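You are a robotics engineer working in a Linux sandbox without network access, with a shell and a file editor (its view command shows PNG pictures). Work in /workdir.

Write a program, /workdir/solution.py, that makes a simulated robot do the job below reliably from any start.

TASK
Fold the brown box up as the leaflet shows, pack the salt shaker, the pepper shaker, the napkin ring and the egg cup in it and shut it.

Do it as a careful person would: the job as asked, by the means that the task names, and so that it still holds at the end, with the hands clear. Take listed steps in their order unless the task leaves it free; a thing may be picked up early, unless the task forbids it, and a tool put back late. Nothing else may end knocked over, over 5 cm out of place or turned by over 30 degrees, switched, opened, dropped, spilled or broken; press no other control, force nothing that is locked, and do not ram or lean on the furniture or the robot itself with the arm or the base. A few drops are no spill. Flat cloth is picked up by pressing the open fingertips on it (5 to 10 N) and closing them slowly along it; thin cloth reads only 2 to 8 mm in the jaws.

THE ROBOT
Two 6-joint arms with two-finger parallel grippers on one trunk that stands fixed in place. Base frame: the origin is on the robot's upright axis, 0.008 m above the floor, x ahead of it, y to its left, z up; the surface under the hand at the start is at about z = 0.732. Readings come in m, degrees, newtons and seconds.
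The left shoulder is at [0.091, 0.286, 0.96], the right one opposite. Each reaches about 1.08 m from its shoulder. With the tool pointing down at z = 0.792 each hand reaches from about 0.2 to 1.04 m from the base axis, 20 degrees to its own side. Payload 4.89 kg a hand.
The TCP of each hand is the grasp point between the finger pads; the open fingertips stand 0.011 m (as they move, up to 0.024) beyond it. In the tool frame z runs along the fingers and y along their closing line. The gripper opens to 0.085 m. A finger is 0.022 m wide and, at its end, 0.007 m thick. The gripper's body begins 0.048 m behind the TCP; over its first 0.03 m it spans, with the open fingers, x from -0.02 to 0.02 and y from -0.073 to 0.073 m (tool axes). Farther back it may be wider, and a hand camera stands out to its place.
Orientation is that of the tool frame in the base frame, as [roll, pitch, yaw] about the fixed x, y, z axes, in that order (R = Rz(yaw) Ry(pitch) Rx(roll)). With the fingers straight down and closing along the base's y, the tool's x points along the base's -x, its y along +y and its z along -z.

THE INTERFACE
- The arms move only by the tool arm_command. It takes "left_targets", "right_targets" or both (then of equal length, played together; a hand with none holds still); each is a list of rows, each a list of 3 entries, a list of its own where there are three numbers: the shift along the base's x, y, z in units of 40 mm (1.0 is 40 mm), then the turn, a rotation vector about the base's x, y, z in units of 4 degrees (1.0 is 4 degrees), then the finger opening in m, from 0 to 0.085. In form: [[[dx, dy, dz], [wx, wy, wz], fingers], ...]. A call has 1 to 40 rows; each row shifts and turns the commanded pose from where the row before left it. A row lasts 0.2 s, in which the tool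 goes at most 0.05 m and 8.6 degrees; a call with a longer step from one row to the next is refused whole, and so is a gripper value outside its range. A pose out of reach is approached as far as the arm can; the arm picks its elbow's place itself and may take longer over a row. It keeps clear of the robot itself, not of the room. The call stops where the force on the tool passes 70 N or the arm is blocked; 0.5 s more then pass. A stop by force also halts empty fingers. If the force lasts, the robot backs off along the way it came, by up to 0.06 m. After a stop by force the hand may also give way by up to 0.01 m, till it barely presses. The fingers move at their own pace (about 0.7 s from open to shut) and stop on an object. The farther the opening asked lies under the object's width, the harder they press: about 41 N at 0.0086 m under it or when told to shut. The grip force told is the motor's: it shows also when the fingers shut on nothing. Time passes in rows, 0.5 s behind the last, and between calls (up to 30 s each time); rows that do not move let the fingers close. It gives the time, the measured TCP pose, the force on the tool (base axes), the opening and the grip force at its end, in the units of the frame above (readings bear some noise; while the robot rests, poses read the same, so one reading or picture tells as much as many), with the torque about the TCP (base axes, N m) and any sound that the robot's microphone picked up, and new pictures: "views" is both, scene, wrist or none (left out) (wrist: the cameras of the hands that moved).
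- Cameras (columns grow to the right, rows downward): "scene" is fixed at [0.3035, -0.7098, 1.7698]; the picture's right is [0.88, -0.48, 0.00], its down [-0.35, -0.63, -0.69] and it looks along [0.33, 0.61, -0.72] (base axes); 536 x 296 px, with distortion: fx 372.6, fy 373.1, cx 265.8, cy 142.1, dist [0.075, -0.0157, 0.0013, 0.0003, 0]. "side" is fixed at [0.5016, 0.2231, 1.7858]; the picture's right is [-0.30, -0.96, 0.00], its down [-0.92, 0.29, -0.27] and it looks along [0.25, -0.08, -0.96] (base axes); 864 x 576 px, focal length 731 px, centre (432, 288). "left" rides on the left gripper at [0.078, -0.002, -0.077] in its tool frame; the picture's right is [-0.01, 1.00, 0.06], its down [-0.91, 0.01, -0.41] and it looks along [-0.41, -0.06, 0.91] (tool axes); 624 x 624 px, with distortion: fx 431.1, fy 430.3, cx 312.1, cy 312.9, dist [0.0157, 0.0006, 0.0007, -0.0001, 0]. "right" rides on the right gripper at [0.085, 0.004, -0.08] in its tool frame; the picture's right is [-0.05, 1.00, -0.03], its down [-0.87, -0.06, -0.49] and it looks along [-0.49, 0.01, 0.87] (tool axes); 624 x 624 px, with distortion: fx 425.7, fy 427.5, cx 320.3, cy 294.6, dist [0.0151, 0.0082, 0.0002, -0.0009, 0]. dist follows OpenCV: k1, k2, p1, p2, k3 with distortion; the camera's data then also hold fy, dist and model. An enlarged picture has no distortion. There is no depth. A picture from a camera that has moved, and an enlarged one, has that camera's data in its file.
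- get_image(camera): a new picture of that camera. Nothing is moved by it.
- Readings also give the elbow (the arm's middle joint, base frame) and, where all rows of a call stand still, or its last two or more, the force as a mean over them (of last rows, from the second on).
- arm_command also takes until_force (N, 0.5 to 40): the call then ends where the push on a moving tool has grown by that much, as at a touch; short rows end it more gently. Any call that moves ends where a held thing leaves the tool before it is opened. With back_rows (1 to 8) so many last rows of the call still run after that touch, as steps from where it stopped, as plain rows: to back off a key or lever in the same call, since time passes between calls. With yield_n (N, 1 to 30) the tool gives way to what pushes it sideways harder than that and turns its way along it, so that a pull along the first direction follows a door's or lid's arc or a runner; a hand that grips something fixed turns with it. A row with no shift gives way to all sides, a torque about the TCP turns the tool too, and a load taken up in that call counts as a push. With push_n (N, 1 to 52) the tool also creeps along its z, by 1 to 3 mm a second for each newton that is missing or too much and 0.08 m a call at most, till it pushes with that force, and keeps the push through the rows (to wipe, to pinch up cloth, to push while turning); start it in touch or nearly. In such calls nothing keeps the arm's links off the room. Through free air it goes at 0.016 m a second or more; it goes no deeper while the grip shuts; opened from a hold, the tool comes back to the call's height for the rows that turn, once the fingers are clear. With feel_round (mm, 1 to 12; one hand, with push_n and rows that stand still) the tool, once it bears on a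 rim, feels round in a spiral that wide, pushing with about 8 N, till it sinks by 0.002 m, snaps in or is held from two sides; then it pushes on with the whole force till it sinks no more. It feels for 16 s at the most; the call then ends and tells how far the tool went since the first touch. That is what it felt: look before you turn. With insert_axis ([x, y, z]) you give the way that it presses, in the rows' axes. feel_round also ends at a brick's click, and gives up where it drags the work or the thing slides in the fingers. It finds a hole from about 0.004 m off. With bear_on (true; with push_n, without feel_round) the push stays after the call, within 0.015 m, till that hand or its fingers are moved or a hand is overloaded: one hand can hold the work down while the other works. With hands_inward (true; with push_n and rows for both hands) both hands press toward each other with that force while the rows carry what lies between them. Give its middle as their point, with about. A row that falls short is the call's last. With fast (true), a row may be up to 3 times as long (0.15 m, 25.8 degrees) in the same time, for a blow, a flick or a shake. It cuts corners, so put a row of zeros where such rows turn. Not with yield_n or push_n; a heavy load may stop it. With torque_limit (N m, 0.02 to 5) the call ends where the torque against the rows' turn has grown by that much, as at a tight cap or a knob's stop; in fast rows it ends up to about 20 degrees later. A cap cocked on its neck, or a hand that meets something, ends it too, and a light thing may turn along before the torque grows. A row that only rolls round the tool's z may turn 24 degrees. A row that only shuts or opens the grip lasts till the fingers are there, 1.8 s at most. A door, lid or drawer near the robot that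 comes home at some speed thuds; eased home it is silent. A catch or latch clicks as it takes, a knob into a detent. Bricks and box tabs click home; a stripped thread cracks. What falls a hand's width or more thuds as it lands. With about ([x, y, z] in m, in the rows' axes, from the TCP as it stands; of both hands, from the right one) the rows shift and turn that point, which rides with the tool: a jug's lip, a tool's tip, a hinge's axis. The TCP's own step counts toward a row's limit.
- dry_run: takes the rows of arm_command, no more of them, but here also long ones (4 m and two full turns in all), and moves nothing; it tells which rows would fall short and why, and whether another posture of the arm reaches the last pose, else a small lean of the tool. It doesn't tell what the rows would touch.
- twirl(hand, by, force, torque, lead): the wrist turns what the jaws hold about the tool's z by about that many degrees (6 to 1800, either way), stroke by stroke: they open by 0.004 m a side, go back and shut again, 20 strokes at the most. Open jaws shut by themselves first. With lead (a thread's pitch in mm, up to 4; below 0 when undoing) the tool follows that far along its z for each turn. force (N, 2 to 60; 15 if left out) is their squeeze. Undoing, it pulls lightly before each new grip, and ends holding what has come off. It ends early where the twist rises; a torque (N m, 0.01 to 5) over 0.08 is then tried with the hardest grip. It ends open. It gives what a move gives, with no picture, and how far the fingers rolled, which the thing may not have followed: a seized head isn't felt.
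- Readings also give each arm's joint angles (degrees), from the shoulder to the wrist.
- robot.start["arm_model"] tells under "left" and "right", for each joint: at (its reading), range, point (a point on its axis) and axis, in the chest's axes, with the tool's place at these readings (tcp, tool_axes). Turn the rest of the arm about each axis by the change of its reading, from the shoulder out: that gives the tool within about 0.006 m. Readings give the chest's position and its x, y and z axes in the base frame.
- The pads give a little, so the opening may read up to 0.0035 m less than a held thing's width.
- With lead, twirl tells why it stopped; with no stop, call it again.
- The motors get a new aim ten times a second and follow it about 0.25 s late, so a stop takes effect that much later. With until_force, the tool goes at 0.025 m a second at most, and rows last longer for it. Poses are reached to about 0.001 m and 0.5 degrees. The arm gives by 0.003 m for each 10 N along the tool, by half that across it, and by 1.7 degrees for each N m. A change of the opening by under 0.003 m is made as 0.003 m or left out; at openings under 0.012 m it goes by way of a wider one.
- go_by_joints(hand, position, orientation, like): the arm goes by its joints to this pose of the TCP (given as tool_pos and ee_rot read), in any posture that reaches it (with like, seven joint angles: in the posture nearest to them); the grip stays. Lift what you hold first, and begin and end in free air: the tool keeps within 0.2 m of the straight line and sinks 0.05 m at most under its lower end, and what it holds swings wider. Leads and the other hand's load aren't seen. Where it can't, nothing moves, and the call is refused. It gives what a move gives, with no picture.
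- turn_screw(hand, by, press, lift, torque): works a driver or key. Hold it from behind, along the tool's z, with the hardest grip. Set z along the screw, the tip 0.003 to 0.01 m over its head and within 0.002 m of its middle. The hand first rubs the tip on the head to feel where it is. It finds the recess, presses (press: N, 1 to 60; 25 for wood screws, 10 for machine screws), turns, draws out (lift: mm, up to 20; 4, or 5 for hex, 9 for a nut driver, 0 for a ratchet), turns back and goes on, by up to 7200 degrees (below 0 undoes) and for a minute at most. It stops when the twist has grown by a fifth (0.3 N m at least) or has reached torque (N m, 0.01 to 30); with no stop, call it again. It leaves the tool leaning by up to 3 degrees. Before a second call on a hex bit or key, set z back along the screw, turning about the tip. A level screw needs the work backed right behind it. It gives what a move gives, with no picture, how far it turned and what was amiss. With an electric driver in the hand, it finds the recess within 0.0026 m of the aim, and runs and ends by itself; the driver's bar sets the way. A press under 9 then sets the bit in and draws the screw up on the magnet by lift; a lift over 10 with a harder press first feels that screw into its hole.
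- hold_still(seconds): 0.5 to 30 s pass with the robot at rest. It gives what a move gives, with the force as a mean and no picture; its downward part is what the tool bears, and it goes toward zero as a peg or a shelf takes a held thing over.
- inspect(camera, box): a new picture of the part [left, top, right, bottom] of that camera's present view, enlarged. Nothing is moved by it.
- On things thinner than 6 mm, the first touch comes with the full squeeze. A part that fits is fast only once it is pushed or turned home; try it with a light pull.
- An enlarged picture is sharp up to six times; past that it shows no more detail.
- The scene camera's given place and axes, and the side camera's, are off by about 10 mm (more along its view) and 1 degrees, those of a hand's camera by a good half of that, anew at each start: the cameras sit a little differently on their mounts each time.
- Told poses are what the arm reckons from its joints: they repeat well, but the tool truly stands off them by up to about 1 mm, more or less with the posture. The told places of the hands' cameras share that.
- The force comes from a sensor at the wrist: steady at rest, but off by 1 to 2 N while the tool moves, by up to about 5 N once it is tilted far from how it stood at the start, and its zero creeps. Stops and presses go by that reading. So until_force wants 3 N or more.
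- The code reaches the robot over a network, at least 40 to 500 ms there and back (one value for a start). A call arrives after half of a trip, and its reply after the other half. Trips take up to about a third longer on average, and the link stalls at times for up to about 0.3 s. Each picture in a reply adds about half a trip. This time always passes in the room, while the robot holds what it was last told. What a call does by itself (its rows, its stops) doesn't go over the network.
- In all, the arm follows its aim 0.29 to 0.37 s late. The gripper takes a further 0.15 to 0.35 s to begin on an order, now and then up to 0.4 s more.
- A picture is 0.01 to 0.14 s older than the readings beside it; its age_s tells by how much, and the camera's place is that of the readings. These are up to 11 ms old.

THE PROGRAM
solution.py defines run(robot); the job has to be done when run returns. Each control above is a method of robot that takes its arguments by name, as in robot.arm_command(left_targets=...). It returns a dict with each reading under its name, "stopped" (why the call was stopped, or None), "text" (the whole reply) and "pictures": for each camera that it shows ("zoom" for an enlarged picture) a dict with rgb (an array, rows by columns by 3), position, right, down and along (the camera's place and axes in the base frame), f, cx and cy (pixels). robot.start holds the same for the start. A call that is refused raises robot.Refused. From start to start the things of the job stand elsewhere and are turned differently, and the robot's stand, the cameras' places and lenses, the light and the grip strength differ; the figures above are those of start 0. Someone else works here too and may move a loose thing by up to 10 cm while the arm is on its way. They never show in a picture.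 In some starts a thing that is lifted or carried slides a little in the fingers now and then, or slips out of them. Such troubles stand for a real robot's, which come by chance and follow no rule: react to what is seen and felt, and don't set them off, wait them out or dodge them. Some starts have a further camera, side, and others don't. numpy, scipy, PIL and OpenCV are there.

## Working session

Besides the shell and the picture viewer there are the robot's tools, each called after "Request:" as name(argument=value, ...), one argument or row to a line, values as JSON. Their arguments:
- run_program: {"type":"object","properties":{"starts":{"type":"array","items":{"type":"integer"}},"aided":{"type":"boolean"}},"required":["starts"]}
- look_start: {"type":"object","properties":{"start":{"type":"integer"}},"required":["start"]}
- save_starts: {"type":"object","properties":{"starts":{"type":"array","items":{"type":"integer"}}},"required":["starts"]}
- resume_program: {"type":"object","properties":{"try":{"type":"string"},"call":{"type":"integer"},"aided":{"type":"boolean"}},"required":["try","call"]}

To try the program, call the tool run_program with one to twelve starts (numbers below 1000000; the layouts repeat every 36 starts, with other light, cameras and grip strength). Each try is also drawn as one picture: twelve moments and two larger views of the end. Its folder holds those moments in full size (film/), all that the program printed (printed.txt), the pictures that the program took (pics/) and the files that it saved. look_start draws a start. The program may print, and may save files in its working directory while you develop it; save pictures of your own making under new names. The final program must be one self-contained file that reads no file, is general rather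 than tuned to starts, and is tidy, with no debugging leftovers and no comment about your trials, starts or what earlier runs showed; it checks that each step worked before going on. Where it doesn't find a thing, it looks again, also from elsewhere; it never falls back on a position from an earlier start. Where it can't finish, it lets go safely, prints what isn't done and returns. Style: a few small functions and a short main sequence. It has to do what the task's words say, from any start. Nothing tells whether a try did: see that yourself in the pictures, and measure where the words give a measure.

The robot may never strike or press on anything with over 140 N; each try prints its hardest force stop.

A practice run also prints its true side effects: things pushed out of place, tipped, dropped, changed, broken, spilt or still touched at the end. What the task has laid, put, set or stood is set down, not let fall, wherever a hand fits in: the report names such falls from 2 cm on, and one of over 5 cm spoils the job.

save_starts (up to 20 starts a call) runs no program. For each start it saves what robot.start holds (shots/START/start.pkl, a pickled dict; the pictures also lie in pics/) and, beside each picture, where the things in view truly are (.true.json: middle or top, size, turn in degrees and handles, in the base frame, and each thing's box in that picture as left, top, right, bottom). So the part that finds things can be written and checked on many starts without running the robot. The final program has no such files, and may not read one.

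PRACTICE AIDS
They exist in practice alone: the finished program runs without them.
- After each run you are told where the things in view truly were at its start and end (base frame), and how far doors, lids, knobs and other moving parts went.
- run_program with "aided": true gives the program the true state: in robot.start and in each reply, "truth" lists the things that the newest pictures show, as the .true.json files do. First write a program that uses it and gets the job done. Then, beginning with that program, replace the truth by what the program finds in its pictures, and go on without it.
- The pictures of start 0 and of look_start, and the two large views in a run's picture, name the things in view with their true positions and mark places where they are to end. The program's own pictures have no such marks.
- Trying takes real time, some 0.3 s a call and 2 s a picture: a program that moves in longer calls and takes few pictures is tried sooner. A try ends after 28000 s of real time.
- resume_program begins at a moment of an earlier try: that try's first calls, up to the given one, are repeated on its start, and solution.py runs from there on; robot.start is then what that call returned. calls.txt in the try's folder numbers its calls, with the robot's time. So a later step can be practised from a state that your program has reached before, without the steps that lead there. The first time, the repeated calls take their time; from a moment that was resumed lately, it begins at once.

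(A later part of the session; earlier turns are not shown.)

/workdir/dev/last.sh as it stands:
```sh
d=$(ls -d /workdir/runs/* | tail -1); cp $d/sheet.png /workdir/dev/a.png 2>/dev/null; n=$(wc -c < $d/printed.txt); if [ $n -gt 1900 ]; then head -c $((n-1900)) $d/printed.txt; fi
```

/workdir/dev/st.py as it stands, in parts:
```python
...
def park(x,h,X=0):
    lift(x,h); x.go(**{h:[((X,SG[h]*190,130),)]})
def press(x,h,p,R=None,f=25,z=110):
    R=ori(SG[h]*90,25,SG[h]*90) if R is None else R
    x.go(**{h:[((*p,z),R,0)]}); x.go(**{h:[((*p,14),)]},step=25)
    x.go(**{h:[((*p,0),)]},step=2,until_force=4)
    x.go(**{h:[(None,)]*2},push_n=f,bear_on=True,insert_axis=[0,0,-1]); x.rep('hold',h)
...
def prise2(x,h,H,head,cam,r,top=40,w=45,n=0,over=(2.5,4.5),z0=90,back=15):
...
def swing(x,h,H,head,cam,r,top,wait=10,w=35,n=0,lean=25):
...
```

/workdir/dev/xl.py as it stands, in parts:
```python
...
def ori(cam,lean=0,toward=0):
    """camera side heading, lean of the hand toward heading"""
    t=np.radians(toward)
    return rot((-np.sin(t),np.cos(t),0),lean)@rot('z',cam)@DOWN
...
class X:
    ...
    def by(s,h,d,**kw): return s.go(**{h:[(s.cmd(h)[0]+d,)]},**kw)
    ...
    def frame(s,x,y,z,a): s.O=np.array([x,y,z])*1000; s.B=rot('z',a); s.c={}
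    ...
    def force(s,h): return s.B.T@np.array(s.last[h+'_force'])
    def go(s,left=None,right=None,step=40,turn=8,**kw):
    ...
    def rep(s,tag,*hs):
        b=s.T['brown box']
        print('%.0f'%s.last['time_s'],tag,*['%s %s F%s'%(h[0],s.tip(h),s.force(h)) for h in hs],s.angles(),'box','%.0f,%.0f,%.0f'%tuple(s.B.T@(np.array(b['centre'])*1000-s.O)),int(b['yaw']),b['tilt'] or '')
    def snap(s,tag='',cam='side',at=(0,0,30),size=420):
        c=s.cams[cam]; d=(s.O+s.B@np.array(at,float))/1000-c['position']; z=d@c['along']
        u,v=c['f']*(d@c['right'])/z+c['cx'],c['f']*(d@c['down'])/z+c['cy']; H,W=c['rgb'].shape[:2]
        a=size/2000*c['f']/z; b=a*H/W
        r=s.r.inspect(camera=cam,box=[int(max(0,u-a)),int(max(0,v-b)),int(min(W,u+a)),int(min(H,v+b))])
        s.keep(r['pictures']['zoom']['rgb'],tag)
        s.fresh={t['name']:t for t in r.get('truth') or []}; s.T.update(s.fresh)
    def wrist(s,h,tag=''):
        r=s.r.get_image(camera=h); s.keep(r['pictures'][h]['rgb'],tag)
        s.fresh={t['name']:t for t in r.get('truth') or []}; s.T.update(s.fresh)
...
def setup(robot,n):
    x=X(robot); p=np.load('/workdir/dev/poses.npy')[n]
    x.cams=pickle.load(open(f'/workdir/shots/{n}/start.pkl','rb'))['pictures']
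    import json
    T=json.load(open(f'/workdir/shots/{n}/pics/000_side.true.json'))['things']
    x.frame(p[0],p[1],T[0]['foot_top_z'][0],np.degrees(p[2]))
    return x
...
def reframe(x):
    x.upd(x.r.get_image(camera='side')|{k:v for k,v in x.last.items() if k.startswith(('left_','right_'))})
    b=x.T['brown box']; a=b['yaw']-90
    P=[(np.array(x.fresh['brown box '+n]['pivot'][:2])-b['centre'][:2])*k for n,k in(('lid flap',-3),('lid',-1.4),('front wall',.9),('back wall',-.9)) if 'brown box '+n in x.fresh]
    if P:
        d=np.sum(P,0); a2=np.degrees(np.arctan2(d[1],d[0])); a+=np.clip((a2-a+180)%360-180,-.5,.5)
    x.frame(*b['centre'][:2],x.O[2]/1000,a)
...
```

Request:
resume_program(
  try="024_start4",
  call=247,
  aided=true,
)

```text
start 4: the program ran to its end; ended at 602 s after 40 calls; force stops 0; side effects: none; picture: runs/025_start4/film.png
truly, at the start (base frame, m): brown box middle [0.668, 0.071, 0.74], turned 90.0 degrees; salt shaker middle [0.599, 0.45, 0.759], turned 166.0 degrees; brown box inside top [0.666, 0.071, 0.741], turned 90.0 degrees; pepper shaker middle [0.599, 0.343, 0.759], turned -15.0 degrees; napkin ring middle [0.729, 0.277, 0.752], turned -40.0 degrees; egg cup middle [0.785, 0.341, 0.758], turned 59.0 degrees; brown box left back ear middle [0.555, -0.047, 0.74], turned to 0.0 degrees (shut 90.0, open 0.0); brown box back wall middle [0.554, 0.071, 0.74], turned to -0.0 degrees (shut 90.0, open 0.0); brown box left side middle [0.667, -0.047, 0.74], turned to 0.0 degrees (shut 90.0, open 0.0); brown box left lid wing middle [0.443, -0.036, 0.74], turned to 0.0 degrees (shut 90.0, open 0.0); brown box lid middle [0.446, 0.072, 0.74], turned to 0.0 degrees (shut 90.0, open 0.0); brown box right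 back ear middle [0.556, 0.189, 0.74], turned to 0.0 degrees (shut 90.0, open 0.0); brown box left front ear middle [0.78, -0.047, 0.74], turned to -0.0 degrees (shut 90.0, open 0.0); brown box right lid wing middle [0.443, 0.179, 0.74], turned to 0.0 degrees (shut 90.0, open 0.0); brown box lid flap middle [0.343, 0.072, 0.74], turned to 0.0 degrees (shut 90.0, open 0.0); brown box right side middle [0.668, 0.189, 0.74], turned to 0.0 degrees (shut 90.0, open 0.0)
truly, at the end (base frame, m): brown box middle [0.703, 0.01, 0.74], turned 82.0 degrees; salt shaker middle [0.599, 0.45, 0.759], turned 166.0 degrees; brown box inside top [0.701, 0.01, 0.741], turned 82.0 degrees; pepper shaker middle [0.599, 0.343, 0.759], turned -15.0 degrees; napkin ring middle [0.729, 0.277, 0.752], turned -40.0 degrees; egg cup middle [0.785, 0.341, 0.758], turned 59.0 degrees; brown box left lid wing middle [0.61, -0.062, 0.859], turned to 100.1 degrees (shut 90.0, open 0.0); brown box left side middle [0.691, -0.082, 0.767], turned to 89.2 degrees (shut 90.0, open 0.0); brown box right lid wing middle [0.632, 0.105, 0.859], turned to 95.7 degrees (shut 90.0, open 0.0); brown box left front ear middle [0.777, -0.064, 0.767], turned to 89.6 degrees (shut 90.0, open 0.0); brown box left back ear middle [0.611, -0.041, 0.767], turned to 87.8 degrees (shut 90.0, open 0.0); brown box lid flap middle [0.638, 0.018, 0.931], turned to 99.6 degrees (shut 90.0, open 0.0); brown box right side middle [0.715, 0.101, 0.767], turned to 89.2 degrees (shut 90.0, open 0.0); brown box wall top middle [0.786, -0.002, 0.794], turned to 80.4 degrees (shut 90.0, open 0.0); brown box lid middle [0.6, 0.023, 0.86], turned to 52.7 degrees (shut 90.0, open 0.0); brown box inner wall middle [0.782, -0.001,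 0.768], turned to 98.7 degrees (shut 90.0, open 0.0)
truly, parts that move: brown box left back ear turns from 90 (shut) to 0 (open) degrees: 0 at the start, 0 to 87.8 on the way, 87.8 at the end; brown box back wall turns from 90 (shut) to 0 (open) degrees: -0 at the start, -0 to 90.5 on the way, 90.5 at the end; brown box left side turns from 90 (shut) to 0 (open) degrees: 0 at the start, 0 to 89.2 on the way, 89.2 at the end; brown box left lid wing turns from 90 (shut) to 0 (open) degrees: 0 at the start, 0 to 100.2 on the way, 100.1 at the end; brown box lid turns from 90 (shut) to 0 (open) degrees: 0 at the start, -0.2 to 88.5 on the way, 52.7 at the end; brown box right back ear turns from 90 (shut) to 0 (open) degrees: 0 at the start, 0 to 89.4 on the way, 87.3 at the end; brown box left front ear turns from 90 (shut) to 0 (open) degrees: -0 at the start, -0 to 90 on the way, 89.6 at the end; brown box right lid wing turns from 90 (shut) to 0 (open) degrees: 0 at the start, 0 to 100 on the way, 95.7 at the end
525 wing l [-235.6   85.1   19.6] F[-0.  -0.3 -0.2] fw=90 iw=98 lfe=90 ls=89 lf=100 rlw=96 rs=89 wt=82 box 0,0,2 91 
527 raise l [-208.2   85.9   90.9] F[-3.6  0.5 -1.2] l=8 rbe=87 box 0,0,4 91 1
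530 raise l [-146.4   85.8  139.5] F[-2.9 -0.3 -0.3] iw=99 l=4 box 1,-0,2 91 
532 raise l [-69.4  85.6 151.2] F[-1.4 -1.3  3.7] l=3 rbe=89 box 0,0,2 91 
546 back l [-178.3   85.   120.1] F[ 2.3 -1.6  0.2] l=6 rbe=87 box -1,0,2 91 
550 off l [-167.5   79.1  188.2] F[ 0.1 -0.6 -0.3] lbe=88 l=0 box -1,0,2 91 
553 off l [-200.7  199.7  240.5] F[ 0.3 -0.5 -0.3] bw=38 box -1,0,2 91 
561 stop r [101.3 -50.2  29.6] F[-0.1 -0.2 -0.9] wt=80 box -1,0,2 91 
566 shut l [-230.2   20.1  142.6] F[-1.  -0.2 -0.8] llw=100 box -1,0,2 91 
568 shut l [-159.9   19.9  183.9] F[-1.3  0.  -1. ] l=3 box 4,-0,3 91 
570 shut l [-81.1  19.9 188.2] F[-1.3 -0.1  0.1] bw=87 l=6 box 5,-0,2 90 
572 shut l [-15.5  19.7 169.5] F[-1.5  0.3  0.1] bw=90 l=30 box 7,2,2 87 
574 shut l [ 27.1  20.1 126.2] F[-1.   0.4  0.6] l=56 box 10,6,2 84 
576 shut l [ 35.7  20.7 111.7] F[-0.9  0.2  0. ] l=63 box 10,7,2 83 
578 shut l [42. 20. 95.] F[-0.2 -0.1  0.6] l=71 box 11,7,2 83 
579 shut l [46.1 20.4 77.3] F[-0.6  0.   0.8] l=80 box 11,7,2 83 
581 shut l [47.9 19.9 59.8] F[0.  0.3 1.6] l=88 box 11,7,2 82 
593 off l [47.7 20.2 79.7] F[-0.6  0.1 -0.5] l=81 box 11,7,2 82 
595 off l [ 48.1  20.3 139.4] F[-0.7 -0.2 -0.4] l=64 box 11,7,2 82 
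601 end l=53 box 11,8,2 82
```

```bash
cd /workdir; sh dev/last.sh
```

```text
(no output)
```

View /workdir/dev/a.png

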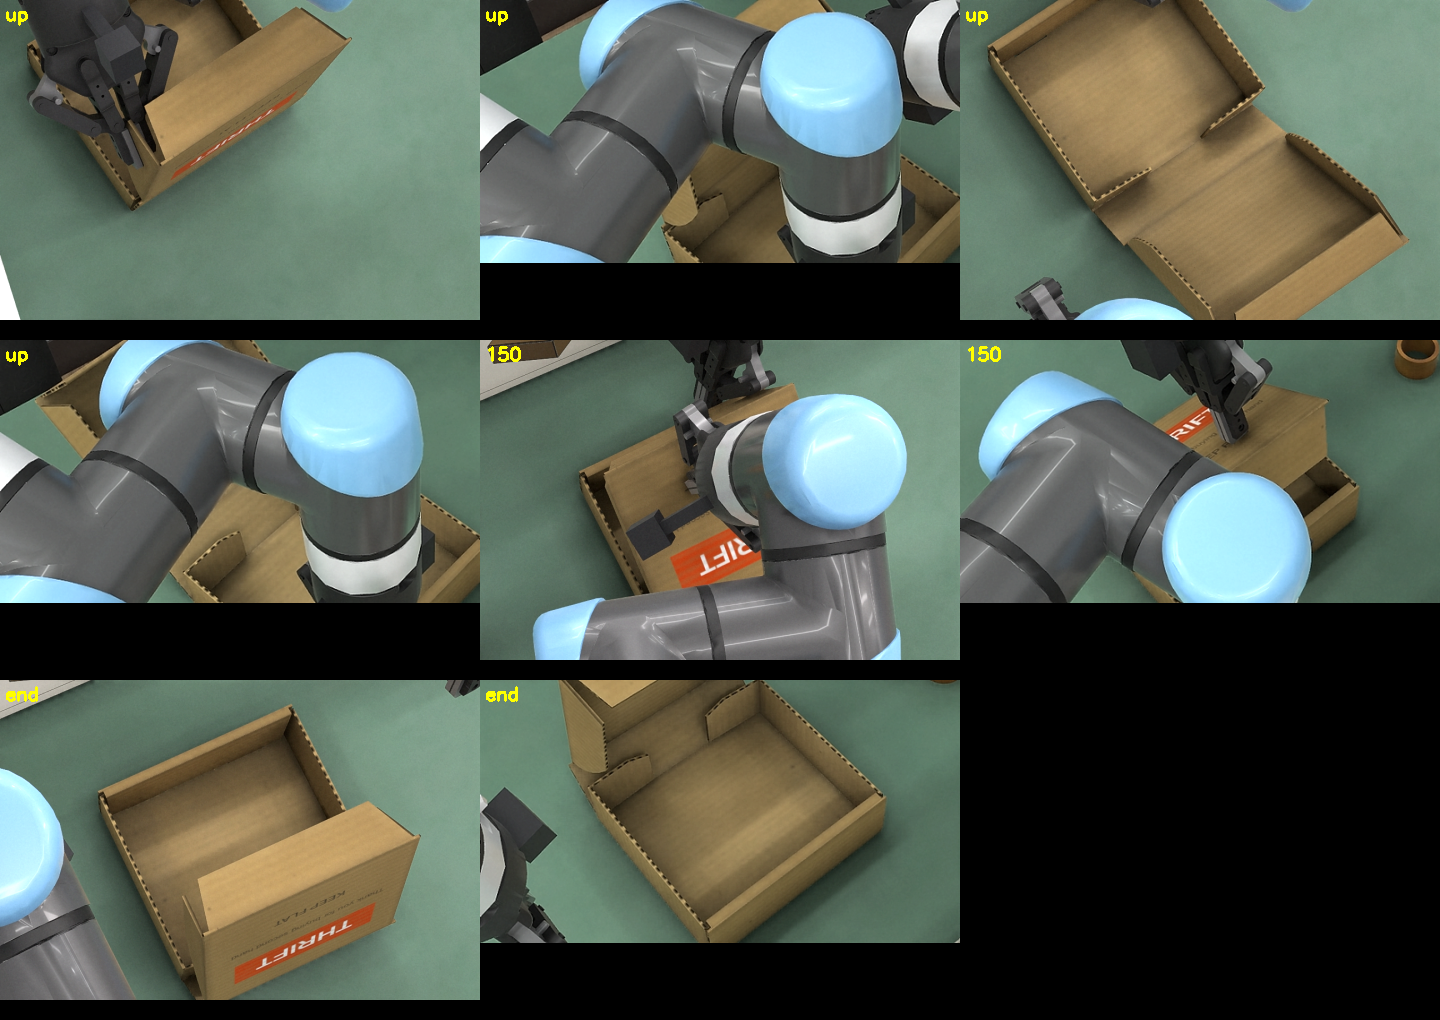

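```bash
cd /workdir
cat > solution.py <<'EOF'
import sys; sys.path.insert(0,'/workdir/dev')
from st import *
def run(robot):
    x=setup(robot,4); reframe(x); h='left'; g='right'
    for k in range(8):
        x.by(h,(0,0,-2.5),step=1.5); x.rep('push',h)
        if x.force(h)[2]>18: break
    x.snap('in'); x.snap('in','scene',size=300); x.wrist('right');
    x.by(h,(0,0,25),step=5); x.rep('off',h); x.by(h,(0,0,60),step=10); x.rep('off',h); x.by(h,(0,200,60)); park(x,g); x.snap('end'); x.snap('end','scene'); x.rep('end')
EOF
tail -10 runs/025_start4/calls.txt
```

```text
278 579.1 s arm_command
279 580.6 s arm_command
280 591.4 s hold_still
281 593.1 s arm_command
282 595.2 s arm_command
283 597.4 s arm_command
284 599.1 s arm_command
285 601.0 s arm_command
286 601.3 s inspect
287 601.8 s inspect
```

Request:
resume_program(
  try="025_start4",
  call=279,
  aided=true,
)

```text
start 4: the program ran to its end; ended at 604 s after 19 calls; force stops 0; side effects: none; picture: runs/026_start4/film.png
truly, at the start (base frame, m): brown box middle [0.668, 0.071, 0.74], turned 90.0 degrees; salt shaker middle [0.599, 0.45, 0.759], turned 166.0 degrees; brown box inside top [0.666, 0.071, 0.741], turned 90.0 degrees; pepper shaker middle [0.599, 0.343, 0.759], turned -15.0 degrees; napkin ring middle [0.729, 0.277, 0.752], turned -40.0 degrees; egg cup middle [0.785, 0.341, 0.758], turned 59.0 degrees; brown box left back ear middle [0.555, -0.047, 0.74], turned to 0.0 degrees (shut 90.0, open 0.0); brown box back wall middle [0.554, 0.071, 0.74], turned to -0.0 degrees (shut 90.0, open 0.0); brown box left side middle [0.667, -0.047, 0.74], turned to 0.0 degrees (shut 90.0, open 0.0); brown box left lid wing middle [0.443, -0.036, 0.74], turned to 0.0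 degrees (shut 90.0, open 0.0); brown box lid middle [0.446, 0.072, 0.74], turned to 0.0 degrees (shut 90.0, open 0.0); brown box right back ear middle [0.556, 0.189, 0.74], turned to 0.0 degrees (shut 90.0, open 0.0); brown box left front ear middle [0.78, -0.047, 0.74], turned to -0.0 degrees (shut 90.0, open 0.0); brown box right lid wing middle [0.443, 0.179, 0.74], turned to 0.0 degrees (shut 90.0, open 0.0); brown box lid flap middle [0.343, 0.072, 0.74], turned to 0.0 degrees (shut 90.0, open 0.0); brown box right side middle [0.668, 0.189, 0.74], turned to 0.0 degrees (shut 90.0, open 0.0)
truly, at the end (base frame, m): brown box middle [0.703, 0.01, 0.74], turned 82.0 degrees; salt shaker middle [0.599, 0.45, 0.759], turned 166.0 degrees; brown box inside top [0.701, 0.01, 0.742], turned 82.0 degrees; pepper shaker middle [0.599, 0.343, 0.759], turned -15.0 degrees; napkin ring middle [0.729, 0.277, 0.752], turned -40.0 degrees; egg cup middle [0.785, 0.341, 0.758], turned 59.0 degrees; brown box left lid wing middle [0.676, -0.071, 0.831], turned to 100.1 degrees (shut 90.0, open 0.0); brown box left side middle [0.691, -0.081, 0.767], turned to 89.5 degrees (shut 90.0, open 0.0); brown box right lid wing middle [0.699, 0.096, 0.831], turned to 95.7 degrees (shut 90.0, open 0.0); brown box left front ear middle [0.777, -0.063, 0.767], turned to 89.6 degrees (shut 90.0, open 0.0); brown box lid flap middle [0.745, 0.004, 0.877], turned to 99.6 degrees (shut 90.0, open 0.0); brown box left back ear middle [0.612, -0.041, 0.767], turned to 89.1 degrees (shut 90.0, open 0.0); brown box lid middle [0.672, 0.014, 0.845], turned to 58.5 degrees (shut 90.0, open 0.0); brown box right side middle [0.715, 0.1, 0.767], turned to 89.5 degrees (shut 90.0, open 0.0); brown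 box wall top middle [0.786, -0.002, 0.794], turned to 80.4 degrees (shut 90.0, open 0.0); brown box inner wall middle [0.782, -0.001, 0.768], turned to 98.7 degrees (shut 90.0, open 0.0)
truly, parts that move: brown box left back ear turns from 90 (shut) to 0 (open) degrees: 0 at the start, 0 to 89.1 on the way, 89.1 at the end; brown box back wall turns from 90 (shut) to 0 (open) degrees: -0 at the start, -0 to 90.5 on the way, 90.5 at the end; brown box left side turns from 90 (shut) to 0 (open) degrees: 0 at the start, 0 to 89.5 on the way, 89.5 at the end; brown box left lid wing turns from 90 (shut) to 0 (open) degrees: 0 at the start, 0 to 100.2 on the way, 100.1 at the end; brown box lid turns from 90 (shut) to 0 (open) degrees: 0 at the start, -0.2 to 92.1 on the way, 58.5 at the end; brown box right back ear turns from 90 (shut) to 0 (open) degrees: 0 at the start, 0 to 89.4 on the way, 87.3 at the end; brown box left front ear turns from 90 (shut) to 0 (open) degrees: -0 at the start, -0 to 90 on the way, 89.6 at the end; brown box right lid wing turns from 90 (shut) to 0 (open) degrees: 0 at the start, 0 to 100 on the way, 95.7 at the end
582 push l [34.2 19.2 57.2] F[-0.1 -0.3  1.4] fw=90 iw=99 lfe=90 llw=100 ls=89 l=90 lf=100 rlw=96 rs=89 wt=80 box 0,0,2 82 
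584 push l [34.1 19.2 55.2] F[ 0.1 -0.2  1.2] l=91 box 0,0,2 82 
585 push l [34.2 19.1 52.6] F[-0.2  0.4  0.8] ls=90 l=92 rs=90 box 0,0,2 82 
586 push l [34.1 19.3 51.6] F[-1.   0.1  3.6]  box 0,0,2 82 
588 push l [34.2 19.4 51.3] F[-1.9  0.4  7.8]  box 0,0,2 82 
589 push l [34.2 19.4 51.1] F[-2.9  1.2 11.3]  box 0,0,2 82 
590 push l [34.2 19.3 51. ] F[-5.1  1.5 17.3]  box 0,0,2 82 
592 push l [34.4 19.2 50.9] F[-5.8  1.9 20.9]  box 0,0,2 82 
595 off l [34. 19. 65.] F[-0.5 -0.4 -0.6] l=87 box 0,0,2 82 
597 off l [ 33.5  19.1 124.7] F[-0.3 -0.  -0.9] l=68 box 0,0,2 82 
603 end lbe=89 l=58 box -0,1,2 82
```

View /workdir/runs/026_start4/sheet.png

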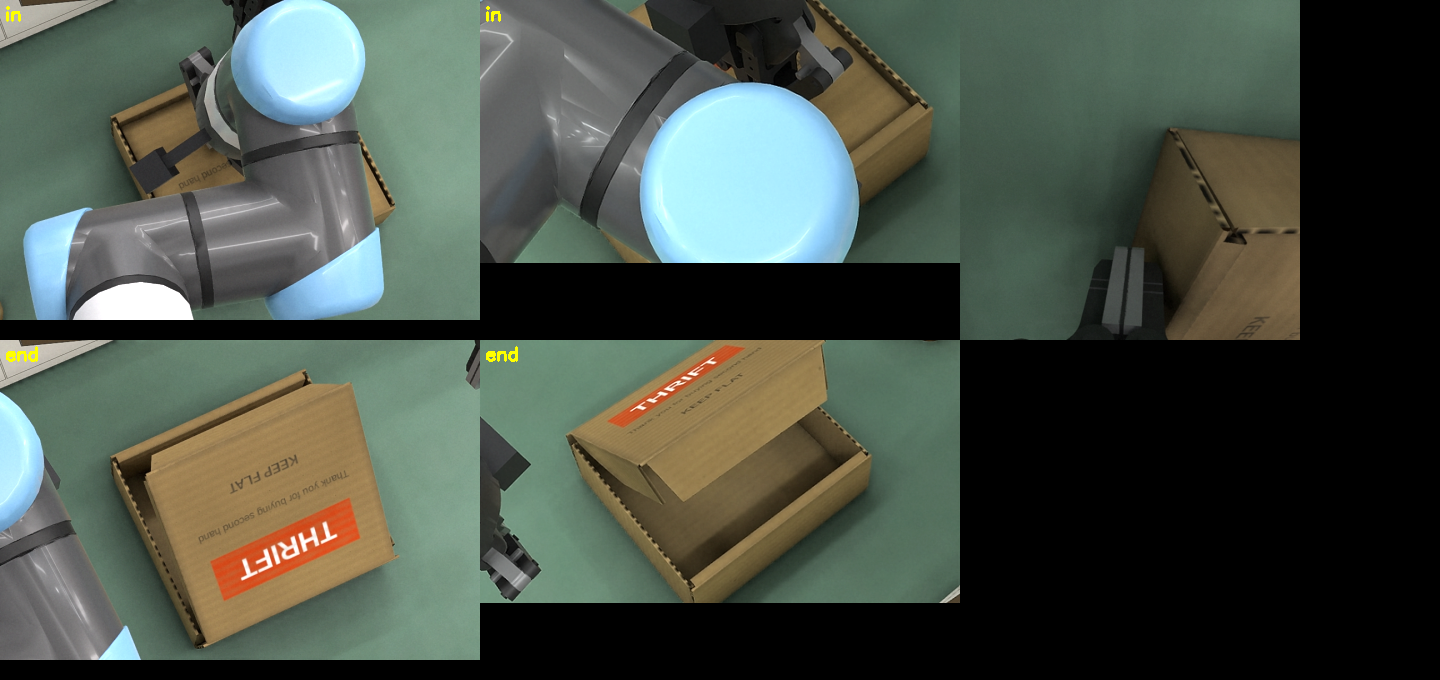

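```bash
cd /workdir
python3 - <<'EOF'
s=open('dev/xl.py').read()
s+='''
def setup2(robot):
    x=X(robot); x.cams=robot.start['pictures']; b=x.T['brown box']
    x.frame(*b['centre'][:2],b['foot_top_z'][0],b['yaw']-90); return x
'''
s=s.replace("x.r.get_image(camera='side')|","x.r.get_image(camera='side' if 'side' in x.cams else 'scene')|")
open('dev/xl.py','w').write(s)
EOF
cat > solution.py <<'EOF'
import sys; sys.path.insert(0,'/workdir/dev')
from st import *
def run(robot):
    x=setup2(robot); print(list(x.cams)); reframe(x); h='right'
    x.go(right=[((0,-190,130),ori(180))]); press(x,'left',(0,45))
    e=prise2(x,h,(0,-91.5),-90,180,53.3); swing(x,h,(0,-91.5-e),-90,180,53.3,130,wait=10); reframe(x); x.rep('end')
EOF
```

```text
(no output)
```

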